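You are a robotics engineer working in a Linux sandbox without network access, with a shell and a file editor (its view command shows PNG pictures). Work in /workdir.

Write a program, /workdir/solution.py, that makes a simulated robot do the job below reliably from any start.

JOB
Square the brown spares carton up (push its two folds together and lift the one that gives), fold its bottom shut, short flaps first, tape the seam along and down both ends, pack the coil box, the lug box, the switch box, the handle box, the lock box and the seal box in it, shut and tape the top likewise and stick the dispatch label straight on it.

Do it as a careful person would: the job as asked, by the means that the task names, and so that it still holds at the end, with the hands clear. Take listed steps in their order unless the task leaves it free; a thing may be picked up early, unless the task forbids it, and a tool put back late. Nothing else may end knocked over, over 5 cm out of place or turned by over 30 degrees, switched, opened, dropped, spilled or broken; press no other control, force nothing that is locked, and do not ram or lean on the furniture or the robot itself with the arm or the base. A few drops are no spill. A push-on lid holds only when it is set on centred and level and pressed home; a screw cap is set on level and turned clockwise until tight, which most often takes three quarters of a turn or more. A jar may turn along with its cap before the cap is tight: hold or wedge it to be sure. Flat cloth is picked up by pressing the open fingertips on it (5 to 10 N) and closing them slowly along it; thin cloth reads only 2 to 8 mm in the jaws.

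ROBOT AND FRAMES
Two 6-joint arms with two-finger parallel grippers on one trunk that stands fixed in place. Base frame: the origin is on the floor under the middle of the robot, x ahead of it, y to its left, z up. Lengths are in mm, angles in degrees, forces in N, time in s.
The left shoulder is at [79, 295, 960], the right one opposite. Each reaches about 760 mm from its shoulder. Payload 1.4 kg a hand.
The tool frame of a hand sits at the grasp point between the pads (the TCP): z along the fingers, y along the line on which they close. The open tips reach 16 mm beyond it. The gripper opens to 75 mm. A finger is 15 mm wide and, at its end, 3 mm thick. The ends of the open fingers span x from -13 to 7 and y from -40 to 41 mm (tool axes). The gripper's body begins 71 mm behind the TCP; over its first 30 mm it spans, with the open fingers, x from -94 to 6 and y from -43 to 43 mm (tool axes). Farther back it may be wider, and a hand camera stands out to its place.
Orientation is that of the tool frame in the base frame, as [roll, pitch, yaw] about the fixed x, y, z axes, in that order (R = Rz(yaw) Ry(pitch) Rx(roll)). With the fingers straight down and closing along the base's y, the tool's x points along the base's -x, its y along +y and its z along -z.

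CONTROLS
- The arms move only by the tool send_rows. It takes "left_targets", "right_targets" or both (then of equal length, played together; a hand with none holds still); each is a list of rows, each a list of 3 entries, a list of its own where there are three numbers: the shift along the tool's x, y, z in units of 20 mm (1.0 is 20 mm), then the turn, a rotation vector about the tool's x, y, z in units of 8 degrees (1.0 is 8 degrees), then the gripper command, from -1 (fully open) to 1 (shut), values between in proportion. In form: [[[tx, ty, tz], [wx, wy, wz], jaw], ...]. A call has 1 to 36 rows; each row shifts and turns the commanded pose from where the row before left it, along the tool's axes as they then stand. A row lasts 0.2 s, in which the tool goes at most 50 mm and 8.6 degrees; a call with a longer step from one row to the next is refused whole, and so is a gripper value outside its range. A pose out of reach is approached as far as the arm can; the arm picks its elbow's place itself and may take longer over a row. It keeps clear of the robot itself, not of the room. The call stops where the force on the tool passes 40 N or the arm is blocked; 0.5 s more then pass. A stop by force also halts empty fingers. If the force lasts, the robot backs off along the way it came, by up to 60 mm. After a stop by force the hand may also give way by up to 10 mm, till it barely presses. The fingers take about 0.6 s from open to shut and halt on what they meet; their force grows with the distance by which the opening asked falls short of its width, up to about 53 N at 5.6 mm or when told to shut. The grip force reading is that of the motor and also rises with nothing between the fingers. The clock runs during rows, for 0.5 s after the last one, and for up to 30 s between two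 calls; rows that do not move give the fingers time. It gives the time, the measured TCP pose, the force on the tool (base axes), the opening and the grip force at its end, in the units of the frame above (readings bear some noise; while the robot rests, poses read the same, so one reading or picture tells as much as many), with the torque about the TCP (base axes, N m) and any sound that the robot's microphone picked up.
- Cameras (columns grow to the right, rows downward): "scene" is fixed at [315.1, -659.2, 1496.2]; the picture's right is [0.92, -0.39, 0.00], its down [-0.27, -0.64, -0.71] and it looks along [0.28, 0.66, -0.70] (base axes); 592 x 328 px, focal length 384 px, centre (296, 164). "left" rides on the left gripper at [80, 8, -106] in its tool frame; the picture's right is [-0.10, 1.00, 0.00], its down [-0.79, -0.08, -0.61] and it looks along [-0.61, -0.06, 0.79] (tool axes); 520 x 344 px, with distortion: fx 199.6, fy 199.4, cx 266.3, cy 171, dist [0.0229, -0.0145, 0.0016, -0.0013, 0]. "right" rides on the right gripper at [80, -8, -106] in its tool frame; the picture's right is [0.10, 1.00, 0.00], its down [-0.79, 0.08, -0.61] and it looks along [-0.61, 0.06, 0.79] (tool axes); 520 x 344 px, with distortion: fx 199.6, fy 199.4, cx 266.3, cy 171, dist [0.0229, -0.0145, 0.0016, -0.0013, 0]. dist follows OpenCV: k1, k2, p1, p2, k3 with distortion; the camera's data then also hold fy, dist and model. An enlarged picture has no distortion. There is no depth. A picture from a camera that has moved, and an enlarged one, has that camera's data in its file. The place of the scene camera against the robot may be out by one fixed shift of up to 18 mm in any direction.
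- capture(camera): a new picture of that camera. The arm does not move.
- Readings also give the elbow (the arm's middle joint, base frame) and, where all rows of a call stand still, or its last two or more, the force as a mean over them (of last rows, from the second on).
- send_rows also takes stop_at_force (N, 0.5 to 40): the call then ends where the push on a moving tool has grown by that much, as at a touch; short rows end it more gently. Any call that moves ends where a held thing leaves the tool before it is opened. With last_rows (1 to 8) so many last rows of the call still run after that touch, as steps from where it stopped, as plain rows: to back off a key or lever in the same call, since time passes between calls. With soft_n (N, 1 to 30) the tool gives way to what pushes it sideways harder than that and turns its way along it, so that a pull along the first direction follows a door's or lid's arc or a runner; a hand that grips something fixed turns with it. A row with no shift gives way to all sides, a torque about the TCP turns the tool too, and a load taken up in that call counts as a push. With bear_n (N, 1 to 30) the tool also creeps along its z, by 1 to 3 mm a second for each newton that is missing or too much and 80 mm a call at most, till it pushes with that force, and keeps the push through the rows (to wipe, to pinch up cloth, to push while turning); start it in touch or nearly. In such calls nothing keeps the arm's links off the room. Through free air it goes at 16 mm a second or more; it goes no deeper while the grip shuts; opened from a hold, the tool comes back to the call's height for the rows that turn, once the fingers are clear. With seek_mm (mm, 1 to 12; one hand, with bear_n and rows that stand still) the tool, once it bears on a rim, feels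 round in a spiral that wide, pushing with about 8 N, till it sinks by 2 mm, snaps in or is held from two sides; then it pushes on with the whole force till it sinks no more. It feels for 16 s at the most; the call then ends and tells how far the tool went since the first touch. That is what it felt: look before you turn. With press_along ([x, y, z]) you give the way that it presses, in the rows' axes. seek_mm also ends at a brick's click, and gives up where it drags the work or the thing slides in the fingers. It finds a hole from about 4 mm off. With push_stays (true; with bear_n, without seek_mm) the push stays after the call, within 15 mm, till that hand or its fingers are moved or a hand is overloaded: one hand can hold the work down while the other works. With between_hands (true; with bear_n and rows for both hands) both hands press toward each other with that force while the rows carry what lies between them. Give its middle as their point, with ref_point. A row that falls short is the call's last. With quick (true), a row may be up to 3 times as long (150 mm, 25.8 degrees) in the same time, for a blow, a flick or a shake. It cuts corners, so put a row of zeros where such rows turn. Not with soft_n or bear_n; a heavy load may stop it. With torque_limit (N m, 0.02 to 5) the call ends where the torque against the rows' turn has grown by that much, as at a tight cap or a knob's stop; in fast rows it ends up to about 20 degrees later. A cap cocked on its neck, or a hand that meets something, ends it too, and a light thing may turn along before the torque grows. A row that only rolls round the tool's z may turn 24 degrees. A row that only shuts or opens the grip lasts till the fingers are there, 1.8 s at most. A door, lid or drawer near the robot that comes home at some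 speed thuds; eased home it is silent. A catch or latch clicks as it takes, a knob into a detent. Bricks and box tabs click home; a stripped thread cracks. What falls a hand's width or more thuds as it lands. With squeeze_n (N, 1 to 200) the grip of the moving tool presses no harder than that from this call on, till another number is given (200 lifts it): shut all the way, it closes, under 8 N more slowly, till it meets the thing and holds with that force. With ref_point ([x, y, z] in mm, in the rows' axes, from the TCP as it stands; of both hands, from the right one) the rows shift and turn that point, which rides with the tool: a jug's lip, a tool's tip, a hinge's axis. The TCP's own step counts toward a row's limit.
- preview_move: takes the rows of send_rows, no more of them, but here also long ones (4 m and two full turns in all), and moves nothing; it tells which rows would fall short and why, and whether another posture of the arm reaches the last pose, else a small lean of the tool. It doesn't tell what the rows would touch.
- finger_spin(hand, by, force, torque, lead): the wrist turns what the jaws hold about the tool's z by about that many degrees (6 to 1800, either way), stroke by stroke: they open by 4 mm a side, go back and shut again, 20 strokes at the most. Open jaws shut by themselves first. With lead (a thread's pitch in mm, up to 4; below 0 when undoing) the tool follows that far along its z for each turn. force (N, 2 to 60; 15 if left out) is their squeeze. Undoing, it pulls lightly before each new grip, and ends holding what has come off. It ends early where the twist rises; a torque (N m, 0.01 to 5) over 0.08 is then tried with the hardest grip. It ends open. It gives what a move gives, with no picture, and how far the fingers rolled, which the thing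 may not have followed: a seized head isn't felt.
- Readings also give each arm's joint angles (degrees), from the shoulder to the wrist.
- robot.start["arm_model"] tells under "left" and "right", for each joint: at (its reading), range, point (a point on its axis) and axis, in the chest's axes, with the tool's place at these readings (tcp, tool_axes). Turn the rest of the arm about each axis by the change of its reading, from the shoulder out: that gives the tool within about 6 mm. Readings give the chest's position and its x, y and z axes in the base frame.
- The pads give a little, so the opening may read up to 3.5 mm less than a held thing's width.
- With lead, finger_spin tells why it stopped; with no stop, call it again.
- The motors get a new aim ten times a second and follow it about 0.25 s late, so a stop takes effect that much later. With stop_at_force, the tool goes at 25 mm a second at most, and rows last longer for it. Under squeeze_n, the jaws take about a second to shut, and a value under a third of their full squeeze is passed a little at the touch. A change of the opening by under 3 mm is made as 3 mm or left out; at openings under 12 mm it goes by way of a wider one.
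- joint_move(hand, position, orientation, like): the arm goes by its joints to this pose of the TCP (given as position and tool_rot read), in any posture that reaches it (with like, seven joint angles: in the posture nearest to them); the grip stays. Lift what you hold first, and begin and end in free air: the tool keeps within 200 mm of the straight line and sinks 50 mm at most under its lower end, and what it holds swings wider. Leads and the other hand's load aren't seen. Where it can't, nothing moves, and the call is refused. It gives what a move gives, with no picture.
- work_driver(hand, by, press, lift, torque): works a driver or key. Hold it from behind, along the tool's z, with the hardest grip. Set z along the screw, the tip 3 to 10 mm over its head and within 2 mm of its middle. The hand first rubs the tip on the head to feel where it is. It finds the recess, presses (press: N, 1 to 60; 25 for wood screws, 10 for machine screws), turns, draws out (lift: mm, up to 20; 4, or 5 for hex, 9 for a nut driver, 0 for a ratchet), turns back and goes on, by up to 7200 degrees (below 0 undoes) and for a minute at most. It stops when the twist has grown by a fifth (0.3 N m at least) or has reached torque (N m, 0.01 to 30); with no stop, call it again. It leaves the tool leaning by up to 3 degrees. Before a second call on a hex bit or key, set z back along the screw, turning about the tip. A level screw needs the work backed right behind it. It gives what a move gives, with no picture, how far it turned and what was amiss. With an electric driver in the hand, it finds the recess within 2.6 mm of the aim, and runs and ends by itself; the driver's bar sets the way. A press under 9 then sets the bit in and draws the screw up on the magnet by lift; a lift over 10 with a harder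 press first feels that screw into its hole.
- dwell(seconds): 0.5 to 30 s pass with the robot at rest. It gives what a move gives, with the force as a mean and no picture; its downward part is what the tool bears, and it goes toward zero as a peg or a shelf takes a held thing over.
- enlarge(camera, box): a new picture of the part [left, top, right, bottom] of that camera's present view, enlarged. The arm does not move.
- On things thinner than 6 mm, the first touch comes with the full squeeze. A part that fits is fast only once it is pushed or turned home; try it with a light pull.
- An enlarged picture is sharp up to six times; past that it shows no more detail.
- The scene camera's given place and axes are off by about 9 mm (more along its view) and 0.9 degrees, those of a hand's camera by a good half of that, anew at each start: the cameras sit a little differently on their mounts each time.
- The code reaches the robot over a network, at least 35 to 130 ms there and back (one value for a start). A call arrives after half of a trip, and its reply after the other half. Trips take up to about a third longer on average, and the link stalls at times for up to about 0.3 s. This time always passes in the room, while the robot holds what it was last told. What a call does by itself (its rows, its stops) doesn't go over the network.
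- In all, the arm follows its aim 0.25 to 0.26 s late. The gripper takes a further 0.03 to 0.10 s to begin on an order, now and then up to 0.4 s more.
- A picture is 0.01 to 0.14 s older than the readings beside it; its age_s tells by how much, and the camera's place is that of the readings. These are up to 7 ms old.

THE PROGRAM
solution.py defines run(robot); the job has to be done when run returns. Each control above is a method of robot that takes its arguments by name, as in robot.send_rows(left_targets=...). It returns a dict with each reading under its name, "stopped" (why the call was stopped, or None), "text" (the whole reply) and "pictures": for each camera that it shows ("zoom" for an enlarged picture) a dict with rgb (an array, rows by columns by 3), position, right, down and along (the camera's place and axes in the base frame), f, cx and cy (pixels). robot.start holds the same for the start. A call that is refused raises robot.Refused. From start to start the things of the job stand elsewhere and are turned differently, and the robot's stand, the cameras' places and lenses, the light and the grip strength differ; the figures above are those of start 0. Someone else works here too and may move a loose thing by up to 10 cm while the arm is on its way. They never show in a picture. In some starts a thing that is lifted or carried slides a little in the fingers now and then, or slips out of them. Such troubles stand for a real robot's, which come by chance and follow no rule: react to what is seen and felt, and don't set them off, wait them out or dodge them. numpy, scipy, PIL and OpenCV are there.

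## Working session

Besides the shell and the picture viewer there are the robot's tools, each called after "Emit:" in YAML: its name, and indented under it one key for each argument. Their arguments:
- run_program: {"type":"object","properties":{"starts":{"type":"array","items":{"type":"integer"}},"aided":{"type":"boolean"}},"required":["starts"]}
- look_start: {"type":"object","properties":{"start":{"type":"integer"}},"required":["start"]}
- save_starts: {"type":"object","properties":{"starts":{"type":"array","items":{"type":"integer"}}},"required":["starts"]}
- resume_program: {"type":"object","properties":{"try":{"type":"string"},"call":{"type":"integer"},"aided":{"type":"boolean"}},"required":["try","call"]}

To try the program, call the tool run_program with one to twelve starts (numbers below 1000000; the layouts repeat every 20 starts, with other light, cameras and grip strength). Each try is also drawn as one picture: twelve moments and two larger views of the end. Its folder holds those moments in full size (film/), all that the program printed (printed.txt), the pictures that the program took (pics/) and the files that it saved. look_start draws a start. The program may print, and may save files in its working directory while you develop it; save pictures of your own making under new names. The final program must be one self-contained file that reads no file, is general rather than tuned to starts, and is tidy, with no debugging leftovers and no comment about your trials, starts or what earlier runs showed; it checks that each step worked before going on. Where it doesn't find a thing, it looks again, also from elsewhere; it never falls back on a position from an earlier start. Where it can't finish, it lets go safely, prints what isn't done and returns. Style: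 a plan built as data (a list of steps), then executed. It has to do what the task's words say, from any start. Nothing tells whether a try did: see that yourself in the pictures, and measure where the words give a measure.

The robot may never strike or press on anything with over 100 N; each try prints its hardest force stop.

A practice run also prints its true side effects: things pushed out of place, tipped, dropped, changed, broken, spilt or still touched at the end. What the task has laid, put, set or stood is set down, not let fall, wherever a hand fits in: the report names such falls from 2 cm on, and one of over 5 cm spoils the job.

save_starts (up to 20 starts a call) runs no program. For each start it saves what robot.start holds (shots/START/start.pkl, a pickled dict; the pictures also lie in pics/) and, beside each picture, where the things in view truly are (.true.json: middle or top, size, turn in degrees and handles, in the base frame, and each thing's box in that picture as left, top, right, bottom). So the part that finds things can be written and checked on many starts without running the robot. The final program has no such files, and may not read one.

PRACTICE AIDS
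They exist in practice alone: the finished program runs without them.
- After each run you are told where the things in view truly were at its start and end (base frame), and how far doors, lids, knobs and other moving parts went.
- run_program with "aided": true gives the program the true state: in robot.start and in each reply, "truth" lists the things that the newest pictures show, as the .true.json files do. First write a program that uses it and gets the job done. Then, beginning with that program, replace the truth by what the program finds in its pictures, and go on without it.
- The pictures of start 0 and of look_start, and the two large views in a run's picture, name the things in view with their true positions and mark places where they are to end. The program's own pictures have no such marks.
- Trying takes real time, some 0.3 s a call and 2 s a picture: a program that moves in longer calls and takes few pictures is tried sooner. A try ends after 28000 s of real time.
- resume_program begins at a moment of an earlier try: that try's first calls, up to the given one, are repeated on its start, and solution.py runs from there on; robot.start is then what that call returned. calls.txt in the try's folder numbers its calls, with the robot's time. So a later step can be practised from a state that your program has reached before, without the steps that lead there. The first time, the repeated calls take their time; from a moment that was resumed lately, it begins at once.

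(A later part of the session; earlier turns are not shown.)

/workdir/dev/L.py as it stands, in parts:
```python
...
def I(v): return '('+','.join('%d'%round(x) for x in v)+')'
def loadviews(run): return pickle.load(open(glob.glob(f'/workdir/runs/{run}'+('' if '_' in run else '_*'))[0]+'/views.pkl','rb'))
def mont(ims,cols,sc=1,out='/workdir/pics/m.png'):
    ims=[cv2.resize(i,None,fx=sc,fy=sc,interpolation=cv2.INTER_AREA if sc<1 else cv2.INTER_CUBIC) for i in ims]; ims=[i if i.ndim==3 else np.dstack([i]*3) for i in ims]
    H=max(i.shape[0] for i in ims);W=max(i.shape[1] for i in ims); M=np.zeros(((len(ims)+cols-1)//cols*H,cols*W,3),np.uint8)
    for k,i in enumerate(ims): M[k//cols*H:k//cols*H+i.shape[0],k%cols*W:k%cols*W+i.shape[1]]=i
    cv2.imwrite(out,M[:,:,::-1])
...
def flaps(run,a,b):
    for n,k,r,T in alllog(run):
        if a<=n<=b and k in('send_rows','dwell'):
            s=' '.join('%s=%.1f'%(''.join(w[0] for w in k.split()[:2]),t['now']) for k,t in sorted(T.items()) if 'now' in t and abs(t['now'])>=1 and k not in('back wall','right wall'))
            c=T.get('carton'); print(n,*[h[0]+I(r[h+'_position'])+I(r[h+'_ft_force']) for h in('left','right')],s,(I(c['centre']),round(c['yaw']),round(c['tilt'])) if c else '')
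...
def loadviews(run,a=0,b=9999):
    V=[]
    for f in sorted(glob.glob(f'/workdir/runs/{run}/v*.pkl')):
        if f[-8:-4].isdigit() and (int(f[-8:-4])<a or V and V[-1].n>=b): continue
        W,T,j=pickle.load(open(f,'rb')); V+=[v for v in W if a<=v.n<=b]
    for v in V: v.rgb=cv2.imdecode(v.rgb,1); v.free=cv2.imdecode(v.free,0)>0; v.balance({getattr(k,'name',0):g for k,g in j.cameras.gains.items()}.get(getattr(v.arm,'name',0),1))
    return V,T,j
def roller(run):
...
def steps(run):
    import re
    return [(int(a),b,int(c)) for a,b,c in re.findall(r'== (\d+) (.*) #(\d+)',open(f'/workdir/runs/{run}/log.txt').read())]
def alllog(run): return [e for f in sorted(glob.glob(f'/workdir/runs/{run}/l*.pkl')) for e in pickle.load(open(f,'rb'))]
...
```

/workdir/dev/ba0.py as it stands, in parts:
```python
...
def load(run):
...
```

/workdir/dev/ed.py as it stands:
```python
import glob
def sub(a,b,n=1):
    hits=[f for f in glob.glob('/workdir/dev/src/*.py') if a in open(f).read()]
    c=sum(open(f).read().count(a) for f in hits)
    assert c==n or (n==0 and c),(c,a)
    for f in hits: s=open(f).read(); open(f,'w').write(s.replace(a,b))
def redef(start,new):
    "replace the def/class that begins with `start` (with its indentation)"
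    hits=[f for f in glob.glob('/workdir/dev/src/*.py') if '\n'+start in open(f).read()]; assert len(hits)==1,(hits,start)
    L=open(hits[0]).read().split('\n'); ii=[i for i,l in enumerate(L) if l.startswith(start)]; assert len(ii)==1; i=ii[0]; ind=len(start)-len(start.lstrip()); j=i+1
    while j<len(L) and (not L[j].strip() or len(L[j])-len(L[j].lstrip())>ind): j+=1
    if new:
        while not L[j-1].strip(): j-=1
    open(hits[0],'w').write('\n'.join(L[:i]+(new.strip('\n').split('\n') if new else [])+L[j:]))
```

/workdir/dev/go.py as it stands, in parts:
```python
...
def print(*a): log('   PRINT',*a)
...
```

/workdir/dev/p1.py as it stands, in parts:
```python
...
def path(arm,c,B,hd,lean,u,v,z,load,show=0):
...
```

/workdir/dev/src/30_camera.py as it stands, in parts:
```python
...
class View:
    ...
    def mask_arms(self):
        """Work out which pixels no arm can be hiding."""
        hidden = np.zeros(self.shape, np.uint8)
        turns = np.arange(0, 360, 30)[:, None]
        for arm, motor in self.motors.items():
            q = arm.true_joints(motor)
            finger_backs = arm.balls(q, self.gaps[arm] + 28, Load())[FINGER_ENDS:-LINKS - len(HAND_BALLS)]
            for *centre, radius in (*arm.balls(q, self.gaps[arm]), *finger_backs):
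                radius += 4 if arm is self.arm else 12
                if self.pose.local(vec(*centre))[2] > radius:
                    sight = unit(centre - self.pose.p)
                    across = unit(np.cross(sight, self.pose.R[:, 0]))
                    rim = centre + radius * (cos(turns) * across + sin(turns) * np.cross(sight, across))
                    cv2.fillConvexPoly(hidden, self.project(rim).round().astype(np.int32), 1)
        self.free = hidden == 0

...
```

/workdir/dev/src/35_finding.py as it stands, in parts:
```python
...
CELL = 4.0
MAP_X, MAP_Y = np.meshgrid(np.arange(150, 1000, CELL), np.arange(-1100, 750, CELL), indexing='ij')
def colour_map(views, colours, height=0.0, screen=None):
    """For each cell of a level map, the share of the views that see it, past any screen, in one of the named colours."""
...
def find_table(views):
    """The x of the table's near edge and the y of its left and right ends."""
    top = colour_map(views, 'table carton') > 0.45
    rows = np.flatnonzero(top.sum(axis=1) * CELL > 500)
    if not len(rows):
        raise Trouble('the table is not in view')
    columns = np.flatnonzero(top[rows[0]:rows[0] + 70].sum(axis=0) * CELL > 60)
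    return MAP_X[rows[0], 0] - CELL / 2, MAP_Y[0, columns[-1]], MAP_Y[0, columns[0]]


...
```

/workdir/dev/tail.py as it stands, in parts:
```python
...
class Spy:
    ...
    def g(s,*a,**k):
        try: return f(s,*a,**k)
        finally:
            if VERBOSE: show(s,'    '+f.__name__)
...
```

View /workdir/pics/m.png

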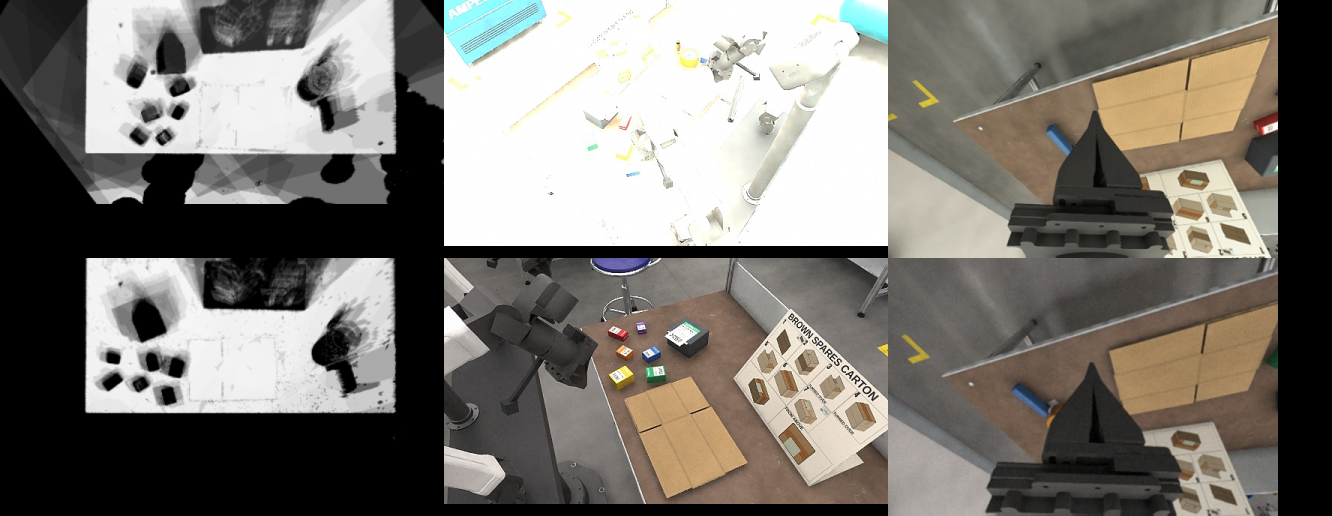

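```bash
cd /workdir/dev; ls /workdir/runs/095_start78/pics | grep png | head -60 | tr '\n' ' '; sed -n 75,145p src/30_camera.py; cat > y_.py <<'E'
exec(open('L.py').read())
V,T,j=loadviews('095_start78',0,200)
S=[v for v in V if v.arm is None]
print([(v.n,int(v.rgb.mean())) for v in S]); print(I(S[0].told.p), S[0].told.R, S[0].focal); print(j.cameras.gains)
f=sorted(glob.glob('/workdir/runs/095_start78/film/*'))
mont([v.rgb for v in S[:7]]+[cv2.resize(cv2.imread(f[k])[:,:,::-1],(592,328)) for k in (0,3)],3,.7)
E
python3 y_.py
```

```text
000_left.png 000_right.png 000_scene.png 002_left.png 004_left.png 007_left.png 009_left.png 012_left.png 014_left.png 017_left.png 019_left.png 022_right.png 024_right.png 027_right.png 029_right.png 032_right.png 034_right.png 037_right.png 039_right.png 040_scene.png 041_zoom.png 042_zoom.png 043_zoom.png 044_zoom.png 050_zoom.png 051_zoom.png 052_zoom.png 056_left.png 075_zoom.png 076_left.png 077_zoom.png 083_left.png 101_zoom.png 102_left.png 103_zoom.png 107_left.png 124_zoom.png 125_left.png 126_zoom.png 131_left.png 147_zoom.png 148_left.png 149_zoom.png 155_left.png 168_scene.png 169_left.png 170_right.png 171_scene.png 172_left.png 173_right.png 175_scene.png 176_left.png 177_right.png 179_scene.png 180_left.png 181_right.png 183_scene.png 184_left.png 185_right.png 188_scene.png 
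    def balance(self, gains):
        """Take the camera's colour cast and exposure out of the picture."""
        colours = gains * self.table_pixels()
        table = colours[resemble(colours, TABLE_COLOUR, 0.1)]
        level = np.median(table[:, 0]) if len(table) > 60 else 0.9 * np.median(self.rgb.max(axis=2)[self.free])
        self.hsv = cv2.cvtColor(cv2.GaussianBlur(np.float32(self.rgb * gains / level), (0, 0), 0.6), cv2.COLOR_RGB2HSV)
        self.hsv[..., 0] = (self.hsv[..., 0] + 45) % 360 - 45

    def mask(self, colours):
        """1 where a pixel has one of the named colours and no arm hides it."""
        masks = [cv2.inRange(self.hsv, *np.float32(COLOURS[colour]).T.copy()) for colour in colours.split()]
        return np.float32(np.any(masks, axis=0) & self.free)


class Cameras:
    """Takes pictures and keeps what is known about the cameras."""

    def __init__(self, rig):
        self.rig = rig
        self.scene_error = Pose()
        self.gains = {}
        pictures = rig.robot.start['pictures']
        self.lenses = {arm: View(pictures[arm.name if arm else 'scene'], arm, {}) for arm in (None, *rig.arms)}
        for arm in rig.arms:
            arm.mount = arm.reading.inverse() @ self.lenses[arm].told

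    def pose(self, arm):
        return arm.pose @ arm.mount if arm else self.lenses[None].told @ self.scene_error

    def take(self, arm=None, box=None):
        """A picture from a hand's camera or else from the scene's, enlarged if a box is given."""
        camera, robot = arm.name if arm else 'scene', self.rig.robot
        if box is None:
            picture = robot.capture(camera=camera)['pictures'][camera]
        else:
            picture = robot.enlarge(camera=camera, box=[float(edge) for edge in box])['pictures']['zoom']
        view = View(picture, arm, {each: each.motor for each in self.rig.arms})
        view.pose = self.pose(arm)
        view.mask_arms()
        view.balance(self.gains.get(arm, 1))
        return view

    def close_up(self, arm, block):
        """A picture enlarged around a block; None if that camera does not face it."""
        lens = self.lenses[arm]
        lens.pose, size = self.pose(arm), vec(*lens.shape[::-1])
        if (abs(lens.project(block.pose.p) / size - 0.5) > 0.52).any():
            return None
        pixels = np.clip(lens.project(block.corners()), 0, size)
        half = size / 2 * np.clip((np.ptp(pixels, axis=0) / size).max(), 0.2, 1)
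        if half[0] > 0.45 * size[0]:
            return self.take(arm)
        middle = np.clip((pixels.min(axis=0) + pixels.max(axis=0)) / 2, half, size - half)
        return self.take(arm, (*middle - half, *middle + half))

    def find_casts(self, views):
        """Set each camera's white balance so that as much as possible looks like the table or the carton."""
        for arm in {view.arm for view in views}:
            colours = np.concatenate([view.table_pixels() for view in views if view.arm is arm])
            guesses = np.exp(np.stack(grid(np.linspace(-0.2, 0.2, 17), [0], np.linspace(-0.2, 0.2, 17)), axis=-1))
            gains = max(guesses, key=lambda gains: 2 * resemble(gains * colours[::5], TABLE_COLOUR, 0.05).sum()
                        + resemble(gains * colours[::5], CARTON_COLOUR, 0.05).sum())
            table = colours[resemble(gains * colours, TABLE_COLOUR, 0.1)]
            if len(table) < 200:
                raise Trouble('the table is not in view')
            self.gains[arm] = TABLE_COLOUR / np.median(table / table[:, 1:2], axis=0)
        for view in views:
            view.balance(self.gains[view.arm])


[(33, 246), (34, 246), (35, 240), (36, 238), (37, 231), (41, 239), (62, 240), (84, 237), (104, 247), (124, 247), (144, 246), (147, 246), (151, 246), (155, 246), (159, 246), (164, 246), (167, 246), (171, 246), (175, 246), (179, 246), (184, 246), (187, 246), (191, 246), (195, 246), (199, 246)]
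(-56,593,1964) [[-0.8 -0.5  0.4]
 [-0.6  0.6 -0.5]
 [ 0.  -0.6 -0.8]] [420.3 420.3]
{None: array([1.2, 1. , 0.8]), <__main__.Arm object at 0x7f1045921480>: array([1.1, 1. , 0.9]), <__main__.Arm object at 0x7f1045920c00>: array([1., 1., 1.])}
```

View /workdir/pics/m.png

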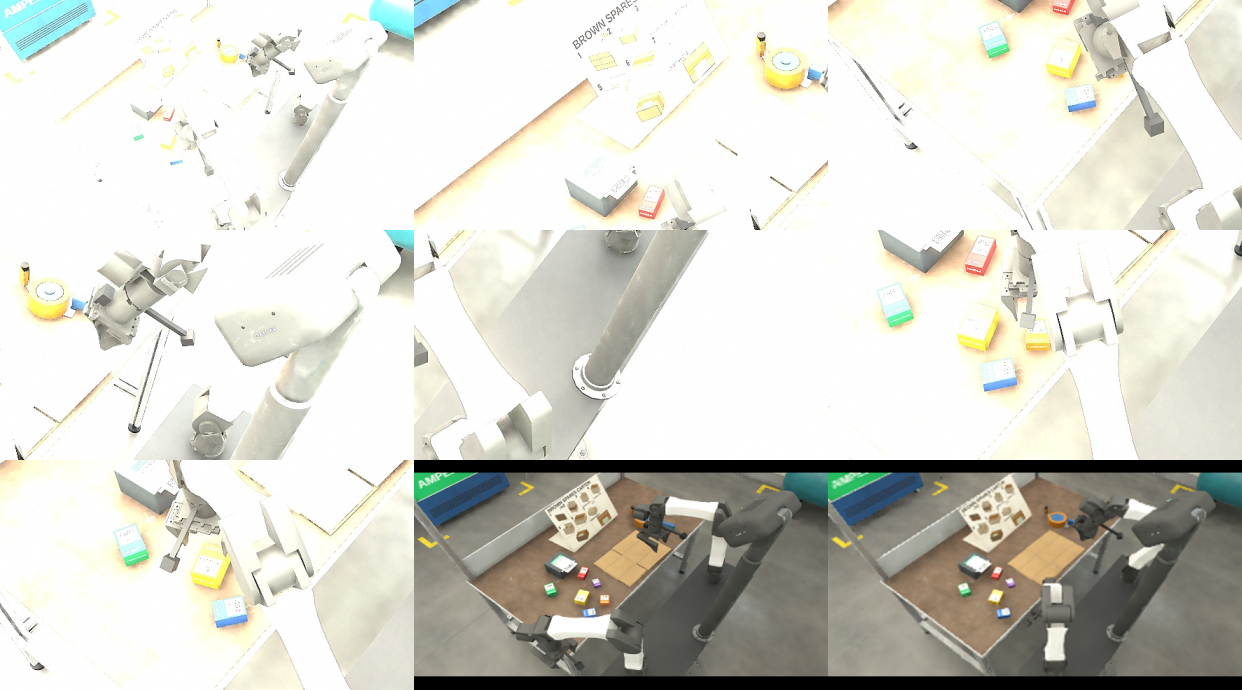

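```bash
cd /workdir/dev; cat > expo.py <<'E'
import glob,cv2,re,json,numpy as np,sys
D={}
for d in glob.glob('/workdir/runs/*/pics')+glob.glob('/workdir/shots/*/pics'):
    s=int(re.findall(r'(\d+)/pics',d)[0])
    if s in D: continue
    try:
        ims=[cv2.imread(f'{d}/000_{c}.png') for c in('scene','left','right')]
        p=json.load(open(f'{d}/000_scene.json'))
        D[s]=([int(np.median(i)) for i in ims],[round((i.max(2)>250).mean(),2) for i in ims],np.round(p.get('position',[0])).astype(int).tolist())
    except Exception as e: pass
M=np.array([v[0] for v in D.values()]); print(len(D),np.percentile(M,[0,5,50,95,100],axis=0).T)
for s,v in sorted(D.items()):
    if max(v[1])>.08 or min(v[0])<55 or s%20==18: print(s,s%20,*v[0],*map(float,v[1]),v[2])
print(sorted({s%20 for s,v in D.items() if v[2][2]>1750}))
E
python3 expo.py
```

```text
80 [[ 83.    89.   106.   130.2  255.  ]
 [ 72.    85.95 102.5  122.1  137.  ]
 [ 82.    84.95 101.   122.15 145.  ]]
0 0 136 122 119 0.09 0.0 0.0 [315, -659, 1496]
2 2 151 119 141 0.14 0.0 0.09 [160, -703, 1523]
18 18 107 113 110 0.02 0.01 0.01 [409, -639, 1651]
38 18 95 103 95 0.0 0.0 0.0 [136, -648, 1560]
58 18 122 116 105 0.06 0.0 0.0 [112, 444, 1694]
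78 18 255 137 120 0.88 0.02 0.01 [-56, 593, 1964]
118 18 120 100 87 0.03 0.01 0.0 [379, -619, 1670]
[1, 5, 9, 10, 11, 13, 14, 15, 17, 18][ WARN:0@0.062] global loadsave.cpp:275 findDecoder imread_('/workdir/runs/087_start56/pics/000_scene.png'): can't open/read file: check file path/integrity
[ WARN:0@0.062] global loadsave.cpp:275 findDecoder imread_('/workdir/runs/087_start56/pics/000_left.png'): can't open/read file: check file path/integrity
[ WARN:0@0.062] global loadsave.cpp:275 findDecoder imread_('/workdir/runs/087_start56/pics/000_right.png'): can't open/read file: check file path/integrity
[ WARN:0@0.062] global loadsave.cpp:275 findDecoder imread_('/workdir/runs/080_start51/pics/000_scene.png'): can't open/read file: check file path/integrity
[ WARN:0@0.062] global loadsave.cpp:275 findDecoder imread_('/workdir/runs/080_start51/pics/000_left.png'): can't open/read file: check file path/integrity
[ WARN:0@0.062] global loadsave.cpp:275 findDecoder imread_('/workdir/runs/080_start51/pics/000_right.png'): can't open/read file: check file path/integrity
[ WARN:0@0.062] global loadsave.cpp:275 findDecoder imread_('/workdir/runs/077_start47/pics/000_scene.png'): can't open/read file: check file path/integrity
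[ WARN:0@0.062] global loadsave.cpp:275 findDecoder imread_('/workdir/runs/077_start47/pics/000_left.png'): can't open/read file: check file path/integrity
[ WARN:0@0.062] global loadsave.cpp:275 findDecoder imread_('/workdir/runs/077_start47/pics/000_right.png'): can't open/read file: check file path/integrity
[ WARN:0@0.140] global loadsave.cpp:275 findDecoder imread_('/workdir/runs/086_start56/pics/000_scene.png'): can't open/read file: check file path/integrity
[ WARN:0@0.140] global loadsave.cpp:275 findDecoder imread_('/workdir/runs/086_start56/pics/000_left.png'): can't open/read file: check file path/integrity
[ WARN:0@0.140] global loadsave.cpp:275 findDecoder imread_('/workdir/runs/086_start56/pics/000_right.png'): can't open/read file: check file path/integrity
[ WARN:0@1.087] global loadsave.cpp:275 findDecoder imread_('/workdir/runs/076_start39/pics/000_scene.png'): can't open/read file: check file path/integrity
[ WARN:0@1.087] global loadsave.cpp:275 findDecoder imread_('/workdir/runs/076_start39/pics/000_left.png'): can't open/read file: check file path/integrity
[ WARN:0@1.087] global loadsave.cpp:275 findDecoder imread_('/workdir/runs/076_start39/pics/000_right.png'): can't open/read file: check file path/integrity
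```

Emit:
save_starts:
  starts: [1018,1038,1058,1078,1098,1118,1138,1158,1178,1198,1218,1238,1258,1278,1298,1318,1338,1358,1378,1398]

```text
shots/1018: start.pkl, pics/000_scene.true.json, pics/000_right.true.json, pics/000_left.true.json
shots/1038: start.pkl, pics/000_scene.true.json, pics/000_right.true.json, pics/000_left.true.json
shots/1058: start.pkl, pics/000_scene.true.json, pics/000_right.true.json, pics/000_left.true.json
shots/1078: start.pkl, pics/000_scene.true.json, pics/000_right.true.json, pics/000_left.true.json
shots/1098: start.pkl, pics/000_scene.true.json, pics/000_right.true.json, pics/000_left.true.json
shots/1118: start.pkl, pics/000_scene.true.json, pics/000_right.true.json, pics/000_left.true.json
shots/1138: start.pkl, pics/000_scene.true.json, pics/000_right.true.json, pics/000_left.true.json
shots/1158: start.pkl, pics/000_scene.true.json, pics/000_right.true.json, pics/000_left.true.json
shots/1178: start.pkl, pics/000_scene.true.json, pics/000_right.true.json, pics/000_left.true.json
shots/1198: start.pkl, pics/000_scene.true.json, pics/000_right.true.json, pics/000_left.true.json
shots/1218: start.pkl, pics/000_scene.true.json, pics/000_right.true.json, pics/000_left.true.json
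shots/1238: start.pkl, pics/000_scene.true.json, pics/000_right.true.json, pics/000_left.true.json
shots/1258: start.pkl, pics/000_scene.true.json, pics/000_right.true.json, pics/000_left.true.json
shots/1278: start.pkl, pics/000_scene.true.json, pics/000_right.true.json, pics/000_left.true.json
shots/1298: start.pkl, pics/000_scene.true.json, pics/000_right.true.json, pics/000_left.true.json
shots/1318: start.pkl, pics/000_scene.true.json, pics/000_right.true.json, pics/000_left.true.json
shots/1338: start.pkl, pics/000_scene.true.json, pics/000_right.true.json, pics/000_left.true.json
shots/1358: start.pkl, pics/000_scene.true.json, pics/000_right.true.json, pics/000_left.true.json
shots/1378: start.pkl, pics/000_scene.true.json, pics/000_right.true.json, pics/000_left.true.json
shots/1398: start.pkl, pics/000_scene.true.json, pics/000_right.true.json, pics/000_left.true.json
```

```bash
cd /workdir/dev; sed -i 's/ or s%20==18//' expo.py; python3 expo.py 2>/dev/null; cat > y_.py <<'E'
exec(open('L.py').read())
mont([cv2.imread(f)[:,:,::-1] for f in ['/workdir/runs/095_start78/pics/000_scene.png']+sorted(glob.glob('/workdir/shots/1???/pics/000_scene.png'))[:19]],5,.4)
E
python3 y_.py; cat src/37_calibration.py | sed -n 1,144p
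```

```text
100 [[ 83.    89.95 107.5  130.2  255.  ]
 [ 71.    85.95 103.   131.1  170.  ]
 [ 82.    85.95 101.5  125.05 145.  ]]
0 0 136 122 119 0.09 0.0 0.0 [315, -659, 1496]
2 2 151 119 141 0.14 0.0 0.09 [160, -703, 1523]
78 18 255 137 120 0.88 0.02 0.01 [-56, 593, 1964]
1038 18 114 170 106 0.01 0.11 0.0 [70, -711, 1447]
[1, 5, 9, 10, 11, 13, 14, 15, 17, 18]
# ------------------------------------------------------------------------------------------------- calibration

def nudge(values):
    """The small pose that three shifts and a rotation vector describe."""
    return Pose(values[:3], from_rotvec(values[3:6]))


def match_features(views):
    """Features seen in two views: the views' numbers, the rays in their cameras' axes, and a weight."""
    sift = cv2.SIFT_create(1200, contrastThreshold=0.015, sigma=1.3, enable_precise_upscale=True)
    features, found = [], []
    for number, view in enumerate(views):
        points, marks = sift.detectAndCompute(cv2.cvtColor(view.rgb, cv2.COLOR_RGB2GRAY), np.uint8(view.free))
        if len(points) > 10:
            rays = view.rays(np.array([point.pt for point in points]))
            features.append((number, rays, np.sqrt(marks / marks.sum(axis=1, keepdims=True))))
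    for (i, rays_i, marks_i), (j, rays_j, marks_j) in itertools.combinations(features, 2):
        if norm(views[i].pose.p - views[j].pose.p) < 30:
            continue
        unlike = 1 - marks_i @ marks_j.T
        best, nearest = unlike.argmin(axis=1), np.partition(unlike, 1, axis=1)
        good = (unlike.argmin(axis=0)[best] == np.arange(len(best))) & (nearest[:, 0] < 0.64 * nearest[:, 1])
        if good.sum() >= 8:
            found += [(i, j, a, b) for a, b in zip(rays_i[good], rays_j[best[good]])]
    if len(found) < 300:
        raise Trouble('the pictures have too little in common')
    return [np.array(column) for column in zip(*found)]


def trace_edges(view, starts, ends, colour):
    """Look for the border of a coloured area across short pieces of edge that have the area on their left.

    Gives which pieces were found, the pixels where, and the directions across them in the picture.
    """
    a, b = view.project(starts), view.project(ends)
    outward = unit(b - a + 1e-9) @ np.array([[0.0, 1.0], [-1.0, 0.0]])
    reach = np.arange(-9, 9.1, 0.5) * max(1, view.focal[0] / 450)
    pixels = np.float32(np.clip(a[:, None] + outward[:, None] * reach[:, None], -99, 9999))
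    green, inside, free = (cv2.remap(np.float32(image), pixels, None, cv2.INTER_LINEAR)
                           for image in (view.rgb[..., 1], view.mask(colour), view.free))
    drop = np.maximum(-np.gradient(green, axis=1), 0) * np.maximum(np.roll(inside, 4, axis=1), np.roll(inside, 5, axis=1))
    near = abs(reach - reach[drop.argmax(axis=1), None]) <= 4 * (reach[1] - reach[0])
    weight = np.maximum(-np.gradient(green, axis=1), 0) ** 2 * near + 1e-9
    found = (free.min(axis=1) > 0.99) & (drop.max(axis=1) > 3) & (inside[:, 0] > 0.5) & (inside[:, -1] < 0.5)
    return found, (a + outward * (weight @ reach / weight.sum(axis=1))[:, None])[found], outward[found]


class Calibration:
    """Fits joint offsets, link flex and the cameras' places to a set of views.

    The rays of matched features have to meet, and the flat carton, whose size and height are known, has to
    show where it lies. Each hand picture may also be out by a little backlash in every joint.
    """
    SCENE = [9, 9, 12] + [0.7] * 3    # how far each unknown is expected to be from zero
    ARM = [1.0] * 3 + [2.5] * 3 + [4] * 3 + [0.35] * 3 + [7, 5, 3] + [0.02]    # offsets, mount, base and flex
    CARTON = [30, 30, 10]
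    BACKLASH = [0.12] * 6

    def __init__(self, cameras, views):
        self.cameras, self.views = cameras, views
        self.mounts = {arm: arm.mount for arm in cameras.rig.arms}
        self.parts = [self.SCENE, self.ARM, self.ARM, self.CARTON] + [self.BACKLASH] * len(views)
        self.spread = np.concatenate(self.parts)
        self.values = np.zeros(len(self.spread))
        self.matches = match_features(views)
        self.place_views()
        self.slopes = np.array([self.view_slopes(number) for number in range(len(views))])

    def split(self, values):
        return np.split(values, np.cumsum([len(part) for part in self.parts])[:-1])

    def view_pose(self, number, values):
        scene, left, right, _, *backlash = self.split(values)
        view = self.views[number]
        if view.arm is None:
            self.cameras.scene_error = nudge(scene)
            return view.told @ self.cameras.scene_error
        arm, own = view.arm, left if view.arm.side > 0 else right
        arm.offset, arm.mount = own[:6], self.mounts[arm] @ nudge(own[6:12])
        arm.shift, arm.flex = own[12:15], FLEX + own[15]
        return arm.tool(arm.true_joints(view.motors[arm]) + backlash[number]) @ arm.mount

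    def place_views(self):
        for number, view in enumerate(self.views):
            view.pose = self.view_pose(number, self.values)

    def view_slopes(self, number):
        """How a view's camera shifts and turns (in radians) with each of the unknowns."""
        scene, left, right, _, *backlash = self.split(np.arange(len(self.values)))
        view, slopes = self.views[number], np.zeros((6, len(self.values)))
        for index in scene if view.arm is None else [*(left if view.arm.side > 0 else right), *backlash[number]]:
            moved = self.view_pose(number, self.values + 1e-3 * (np.arange(len(self.values)) == index))
            slopes[:, index] = np.r_[moved.p - view.pose.p, np.radians(to_rotvec(moved.R @ view.pose.R.T))] * 1e3
        return slopes

    def ray_misses(self):
        """The angles by which matched rays miss each other, and their slopes."""
        first, second, rays_a, rays_b = self.matches
        places, axes = map(np.array, zip(*(view.pose for view in self.views)))
        a, b = Pose(R=axes[first])(rays_a), Pose(R=axes[second])(rays_b)
        line = places[first] - places[second]
        length, line = norm(line)[:, None], unit(line)
        scale = np.hypot(norm(np.cross(a, line)), norm(np.cross(b, line)))[:, None]
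        miss = dot(np.cross(a, b), line)[:, None] / scale
        along_a, along_b = (dot(ray, line)[:, None] * miss / scale for ray in (a, b))
        by_line = np.cross(a, b) + along_a * a + along_b * b
        by_shift = (by_line - line * dot(by_line, line)[:, None]) / length
        by_first = np.hstack([by_shift, np.cross(a, np.cross(b, line) + along_a * line)])
        by_second = np.hstack([-by_shift, np.cross(b, np.cross(line, a) + along_b * line)])
        slope = np.einsum('ni,nik->nk', by_first, self.slopes[first])
        return miss[:, 0], (slope + np.einsum('ni,nik->nk', by_second, self.slopes[second])) / scale

    def outline_misses(self, carton):
        """The angles by which the flat carton's outline shows beside where it should, and their slopes."""
        own = self.split(np.arange(len(self.values)))[3]
        foot = carton.moved_to(*vec(carton.x, carton.y, carton.yaw) + self.values[own]).foot
        pieces = [(a + unit(b - a) * at, a + unit(b - a) * (at + 3))
                  for a, b in flat_outline() for at in np.arange(8, norm(b - a) - 6, 14)]
        starts, ends = foot(np.array(pieces)).transpose(1, 0, 2)
        misses, slopes = [], []
        for view, view_slopes in zip(self.views, self.slopes):
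            found, pixels, outward = trace_edges(view, starts, ends, 'carton')
            points = starts[found]
            by_point = np.stack([dot(view.project(points + axis) - view.project(points), outward) for axis in (X, Y, Z)], -1)
            slope = -np.hstack([by_point, np.cross(points - view.pose.p, by_point)]) @ view_slopes
            slope[:, own] = np.column_stack([by_point[:, :2], np.radians(np.cross(points - foot.p, by_point)[:, 2])])
            misses.append(dot(view.project(points) - pixels, outward) / view.focal[0])
            slopes.append(slope / view.focal[0])
        return np.concatenate(misses), np.concatenate(slopes)

    def refine(self, tolerances, carton=None):
        """Robust Gauss-Newton steps, one for each tolerance (in radians); gives the median miss of the last kind."""
        for tolerance in tolerances:
            normal, pull = np.diag(self.spread ** -2.0), self.values / self.spread ** 2
            for miss, slope in [self.ray_misses()] + ([self.outline_misses(carton)] if carton else []):
                weighted = slope.T * (tolerance / (tolerance ** 2 + miss ** 2)) ** 2
                normal, pull = normal + weighted @ slope, pull + weighted @ miss
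            self.values = self.values - np.linalg.solve(normal, pull)
            self.place_views()
        for view in self.views:
            view.mask_arms()
        return np.median(abs(miss))
```

View /workdir/pics/m.png

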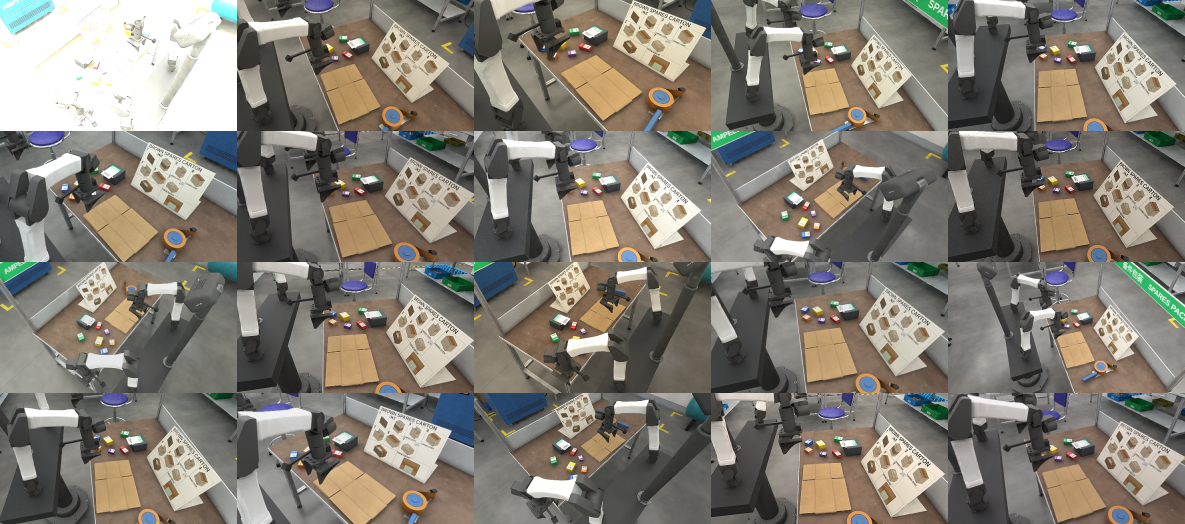

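```bash
cd /workdir/dev; rm -rf /workdir/shots/1???; cat > y_.py <<'E'
from ed import *
sub('''        """Work out which pixels no arm can be hiding."""
        hidden = np.zeros(self.shape, np.uint8)
''','''        """Work out which pixels no arm can be hiding; a picture that is washed out tells nothing."""
        hidden = np.full(self.shape, np.median(self.rgb) > 235, np.uint8)
''')
sub('''0.9 * np.median(self.rgb.max(axis=2)[self.free])''','''0.9 * np.median(np.append(self.rgb.max(axis=2)[self.free], 255))''')
sub('''        for arm in {view.arm for view in views}:''','''        for arm in {view.arm for view in views if view.free.any()}:''')
E
python3 y_.py; cat > y_.py <<'E'
exec(open('L.py').read())
for r in range(73,83):
    V,T,j=loadviews('095_start%d'%r,0,38)
    w=(colour_map(V,'table carton')>.45).sum(1)*4; k=np.argmax(w>800); print(r,j.edge,MAP_X[k,0]-2,w[k-3:k+3])
flaps('095_start79',278,300)
E
python3 y_.py; grep -n -A3 "== 9 " /workdir/runs/095_start79/log.txt | cut -c1-200;  grep -n -A2 "== 8 " /workdir/runs/095_start79/log.txt | cut -c1-200
```

```text
73 248.0 248.0 [  92  100  344  864 1100 1120]
74 308.0 316.0 [ 284  604  712  952 1196 1232]
75 308.0 308.0 [  20   28  252 1188 1288 1292]
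76 304.0 308.0 [   0  168  692 1176 1284 1276]
77 308.0 308.0 [   0    0  188 1024 1292 1292]
78 152.0 356.0 [ 112  100   88  828 1296 1296]
79 300.0 304.0 [ 144  236  604  988 1284 1284]
80 344.0 344.0 [   0   12   28 1092 1268 1280]
81 256.0 256.0 [   0    0  324  928 1236 1260]
82 352.0 352.0 [   0    0    0 1188 1292 1288]
278 l(292,210,1083)(0,0,2) r(517,-507,835)(1,-1,-4) fb=53.3 ft=1.6 lb=92.1 rb=90.0 ('(382,-209,866)', -36, 90)
279 l(292,210,1083)(0,0,0) r(412,-529,1036)(0,-1,-4) bb=53.3 fb=53.3 lb=92.1 lw=90.3 rb=90.0 ('(382,-209,866)', -36, 90)
280 l(292,210,1083)(0,-1,1) r(412,-529,1036)(1,0,-4) bb=53.3 fb=53.3 lb=92.1 lw=90.3 rb=90.0 ('(382,-209,866)', -36, 90)
281 l(367,-104,1017)(0,0,0) r(412,-529,1036)(1,-1,-4) bb=53.3 fb=53.3 lb=92.1 lw=90.3 rb=90.0 ('(382,-209,866)', -36, 90)
282 l(368,-106,1014)(0,1,0) r(412,-529,1036)(1,-1,-4) bb=53.3 fb=53.3 lb=92.1 lw=90.3 rb=90.0 ('(382,-209,866)', -36, 90)
283 l(369,-108,1016)(-2,2,-1) r(412,-529,1036)(0,0,-5) bb=53.3 fb=53.3 lb=92.1 lw=90.3 rb=90.0 ('(382,-209,866)', -36, 90)
284 l(370,-107,1016)(1,-1,1) r(412,-529,1036)(1,0,-4) bb=53.3 fb=53.3 lb=92.1 lw=90.3 rb=90.0 ('(382,-209,866)', -36, 90)
285 l(360,-100,934)(0,1,20) r(412,-529,1036)(1,-1,-4) bb=89.3 fb=90.4 lb=92.1 lw=90.0 rb=91.7 ('(381,-210,866)', -35, 90)
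286 l(360,-100,934)(-1,2,21) r(552,-238,1140)(-2,1,-6) bb=89.3 fb=90.4 lb=92.1 lw=90.0 rb=91.7 ('(381,-210,866)', -35, 90)
287 l(360,-100,934)(0,2,19) r(557,-236,1142)(-2,2,-6) bb=89.4 fb=90.4 lb=92.1 lw=90.0 rb=91.7 ('(381,-210,866)', -35, 90)
290 l(360,-101,934)(0,2,19) r(562,-240,1112)(-1,0,2) bb=90.5 fb=90.5 lb=92.2 lw=90.0 rb=92.1 ('(381,-211,866)', -35, 90)
291 l(360,-101,934)(-1,1,18) r(562,-240,1112)(-1,0,2) bb=90.5 fb=90.5 lb=92.2 lw=90.0 rb=92.1 ('(381,-211,866)', -35, 90)
292 l(360,-101,934)(-1,2,20) r(555,-236,1114)(2,0,3) bb=90.5 fb=90.5 lb=92.2 lw=90.0 rb=92.1 ('(381,-211,866)', -35, 90)
293 l(360,-101,934)(0,1,19) r(535,-222,1115)(1,-2,4) bb=90.5 fb=90.5 lb=92.2 lw=90.0 rb=92.1 ('(381,-211,866)', -35, 90)
294 l(360,-101,934)(0,2,20) r(513,-207,1115)(1,-1,5) bb=90.5 fb=90.5 lb=92.2 lw=90.0 rb=92.2 ('(381,-211,866)', -35, 90)
295 l(360,-101,934)(0,1,20) r(496,-197,1115)(2,0,4) bb=90.5 fb=90.5 lb=92.2 lw=90.0 rb=92.2 ('(381,-211,866)', -35, 90)
296 l(360,-101,934)(-1,2,19) r(482,-186,1115)(2,0,4) bb=90.5 fb=90.5 lb=92.2 lw=90.0 rb=92.2 ('(381,-211,866)', -35, 90)
297 l(360,-101,934)(0,1,18) r(467,-175,1115)(3,-2,4) bb=90.5 fb=90.5 lb=92.3 lw=90.0 rb=92.2 ('(381,-211,866)', -35, 90)
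298 l(360,-101,934)(-1,2,19) r(467,-175,1115)(0,-1,3) bb=90.5 fb=90.5 lb=92.3 lw=90.0 rb=92.2 ('(381,-211,866)', -35, 90)
299 l(360,-101,935)(-1,2,19) r(477,-175,1143)(-2,1,-5) bb=90.3 fb=90.5 lb=92.3 lw=90.0 rb=92.2 ('(381,-211,866)', -35, 90)
300 l(368,-106,1016)(-1,3,-2) r(477,-175,1143)(-1,0,-3) bb=67.4 fb=53.4 lb=92.2 lw=89.3 rb=90.1 ('(382,-210,866)', -35, 90)
36:== 9 fold the long bottom flaps  #217
37-    wait #234 l(432,-116,933) e(-23,-17,2) F(-2,-1,7) g0 r(405,-169,928) e(0,-1,-11) F(2,1,9) g0 bb=90 fb=90 ft=2 lb=92 lw=90 rb=91 c(382,-209,866) -36 90
38-   seen (426,-141,-36) corner 91  (54,88,56,88) | true bb=53 fb=53 ft=1 lb=92 lw=90 rb=90 c(382,-209,866) -36 90
39-CHECKPOINT 241  MB 276 t 478.9
33:== 8 turn the carton for taping its bottom  #198
34-   seen (425,-143,-36) corner 91  (0,85,0,100) | true bb=-1 fb=-1 lb=92 lw=90 rb=90 c(382,-210,866) -36 90
35-CHECKPOINT 217  MB 276 t 420.9
```

```bash
cd /workdir/dev; cat > y_.py <<'E'
from ed import *
sub('''    rows = np.flatnonzero(top.sum(axis=1) * CELL > 500)
''','''    rows = np.flatnonzero(np.convolve(top.sum(axis=1) * CELL > 600, np.ones(40), 'valid') == 40)
''')
exec(open('L.py').read())
flaps('095_start79',301,302)
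for n,(p,f) in roller('095_start79').items():
    if 287<=n<=299: print(n,p,f)
V,T,j=loadviews('095_start79',288,304); print(j.held_gun.x,j.held_gun.z,j.held_gun.roll,j.held_gun.pitch); print([(n,r.get('heard')) for n,k,r,T in alllog('095_start79') if 240<n<303 and r.get('heard')])
mont([v.rgb for v in V],3,.75)
E
python3 y_.py
```

```text
301 l(292,212,1084)(0,0,1) r(477,-175,1143)(-1,0,-4) bb=67.4 fb=53.4 lb=92.2 rb=90.1 ('(382,-210,866)', -35, 90)
302 l(292,212,1084)(1,1,0) r(412,-527,1038)(0,0,-4) bb=49.0 fb=42.0 lb=91.1 rb=88.8 ('(387,-297,742)', -1, 0)
287 [96.4 13.7 93.1] [-1.6, 1.6, -5.5]
290 [99.1 12.7 64.2] [-1.4, 0.1, 1.9]
291 [97.9 12.  64.8] [-0.8, -0.4, 2.1]
292 [97.3 13.9 65.5] [2.3, -0.4, 2.7]
293 [79.6 12.8 65.4] [0.7, -1.5, 3.8]
294 [53.  12.4 65.4] [1.3, -1.0, 4.9]
295 [30.7 10.3 65. ] [1.7, 0.2, 3.7]
296 [14.  12.  64.4] [1.5, -0.3, 4.4]
297 [-6.5 11.1 65. ] [2.6, -2.2, 3.9]
298 [-6.5 11.1 65. ] [0.1, -0.7, 2.7]
299 [-7.5 19.1 94.1] [-2.3, 0.6, -5.3]
-0.75 -1.5 -1.625 0.375
[]
```

View /workdir/pics/m.png

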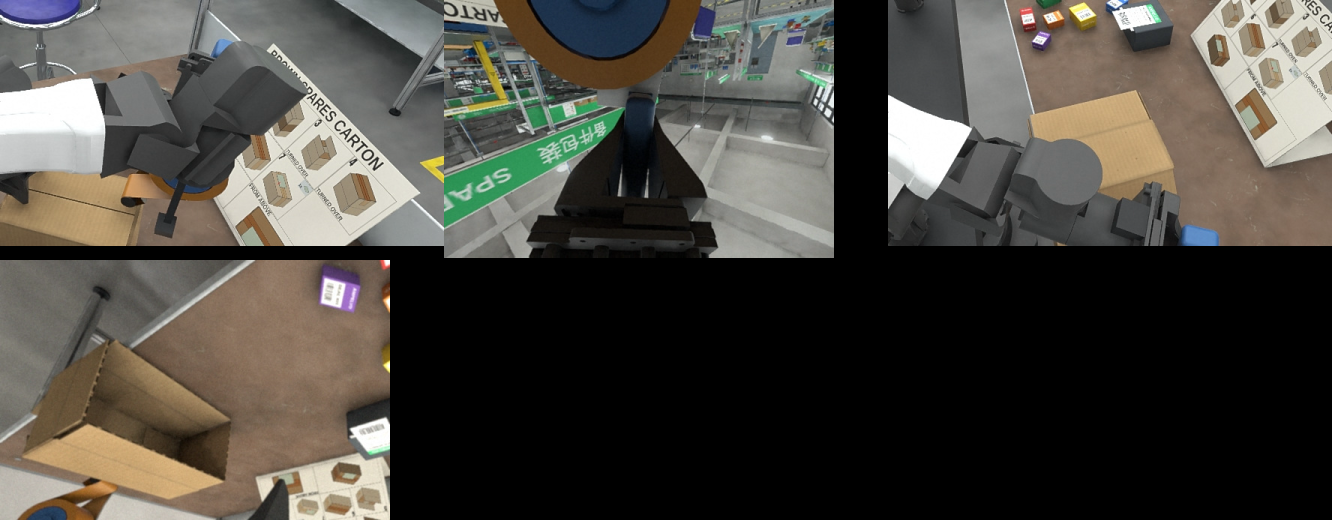

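```bash
cd /workdir/dev; cat > lat.py <<'E'
exec(open('L.py').read())
import re
for d in sorted(d for a in sys.argv[1:] for d in glob.glob(f'/workdir/runs/{a}*')):
    run=os.path.basename(d); S=steps(run); R=roller(run); out=[]
    for (k,name,a),(_,nn,b) in zip(S,S[1:]+[(0,'',9999)]):
        if k in (11,12,30,31):
            y=[p[1] for n,(p,f) in R.items() if a<n<b and abs(p[2]-65)<4 and abs(p[0])<100]
            if not y: continue
            f=[f for f in sorted(glob.glob(d+'/v*.pkl')) if int(f[-8:-4])>a][0]; W,T,j=pickle.load(open(f,'rb')); g=j.held_gun
            out.append('%d:%3d%s z%2d r%2d'%(k,np.mean(y),'!' if 'AGAIN' in nn else ' ',g.z,g.roll))
    print(run[:3],run[9:],' | '.join(out))
E
python3 lat.py 088 092 095
```

```text
088 63 11:  2  z 3 r 4 | 12: -1  z 3 r 2 | 30:  3  z 0 r 2 | 31:  1  z 0 r 2
088 64 11:  8  z 6 r 0 | 12:  7  z 4 r 0 | 30:  3  z 7 r 0 | 31:  3  z 7 r 0
088 65 11:  5  z 5 r 2 | 12: -3  z 5 r 0 | 30:  3! z 7 r 1 | 30:  0  z 7 r 3 | 31: -3  z 7 r 0
088 66 11:  2  z 3 r-1 | 12: -2  z 2 r-2
088 67 11:  4  z 6 r 0 | 12:  3  z 6 r 0 | 30:  2  z 4 r 0 | 31:  1  z 4 r 1
088 68 11:  4  z 6 r 1 | 12:  0  z 6 r 1 | 30:  7  z 2 r 2 | 31:  2  z 2 r 1
088 69 11:  7  z 9 r-1 | 12:  3  z10 r-1 | 30:  6  z 8 r 1 | 31:  5  z10 r-1
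088 70 11:  3  z 2 r-1 | 12:  1  z 2 r-1 | 30:  4  z 2 r 1 | 31:  1  z 2 r 0
088 71 11:  6  z 2 r 4 | 12:  4  z 1 r 5 | 30:  0  z 3 r 2 | 31:  1  z 3 r 1
088 72 11:  3  z 2 r-1 | 12:  0  z 4 r 0 | 30:  1  z 3 r-1 | 31:  3  z 3 r 0
092 116 11:  3  z 6 r-1 | 12:  2  z 6 r-2
092 117 11:  5  z 2 r 0 | 12:  0  z 2 r 0 | 30:  2! z 4 r 1 | 30:  0  z 4 r 1 | 31: -1  z 4 r 1
092 118 11:  1  z 3 r 3 | 12:  0  z 3 r 2 | 30:  7  z 0 r 0 | 31:  5  z 1 r-3
092 120 11:  5  z 6 r-2 | 11:  0  z 6 r-1 | 12: 10  z 3 r-3 | 30:  6  z 1 r 2 | 31:  4  z 1 r 2
092 122 11:  9  z 3 r 0 | 12:  8  z 0 r 0
095 73 11: 11  z 4 r 3
095 74 11:  1  z 4 r-1 | 12:  2  z 4 r-1 | 30:  5  z 1 r-1 | 31:  1  z 0 r-1
095 75 11: -2  z 6 r 3 | 12: -4  z 6 r 1 | 30:  0  z 5 r 4 | 31:  0  z 3 r 1
095 76 11:  9  z 2 r-1 | 12:  0  z 0 r 0 | 30:  3  z 3 r 0 | 31:  3  z 0 r 2
095 77 11:  3  z 0 r 1 | 12:  1  z 1 r 2 | 30: -1  z 9 r 2 | 30:  2  z 3 r 1 | 31:  1  z 3 r 0
095 78 
095 79 11: 12  z-1 r-1
095 80 11:  4  z-1 r 1 | 12:  1  z 0 r 1 | 30: -1  z 3 r 1 | 31:  0  z 1 r-2
095 81 11:  6  z 8 r 0 | 12:  1  z 7 r 0 | 30:-157  z 7 r 0 | 31:-36  z 3 r-1
095 82 11:  5  z 6 r 0 | 12:  1  z 5 r 0 | 30: -1  z 9 r 1 | 31:  0  z 1 r 1
```

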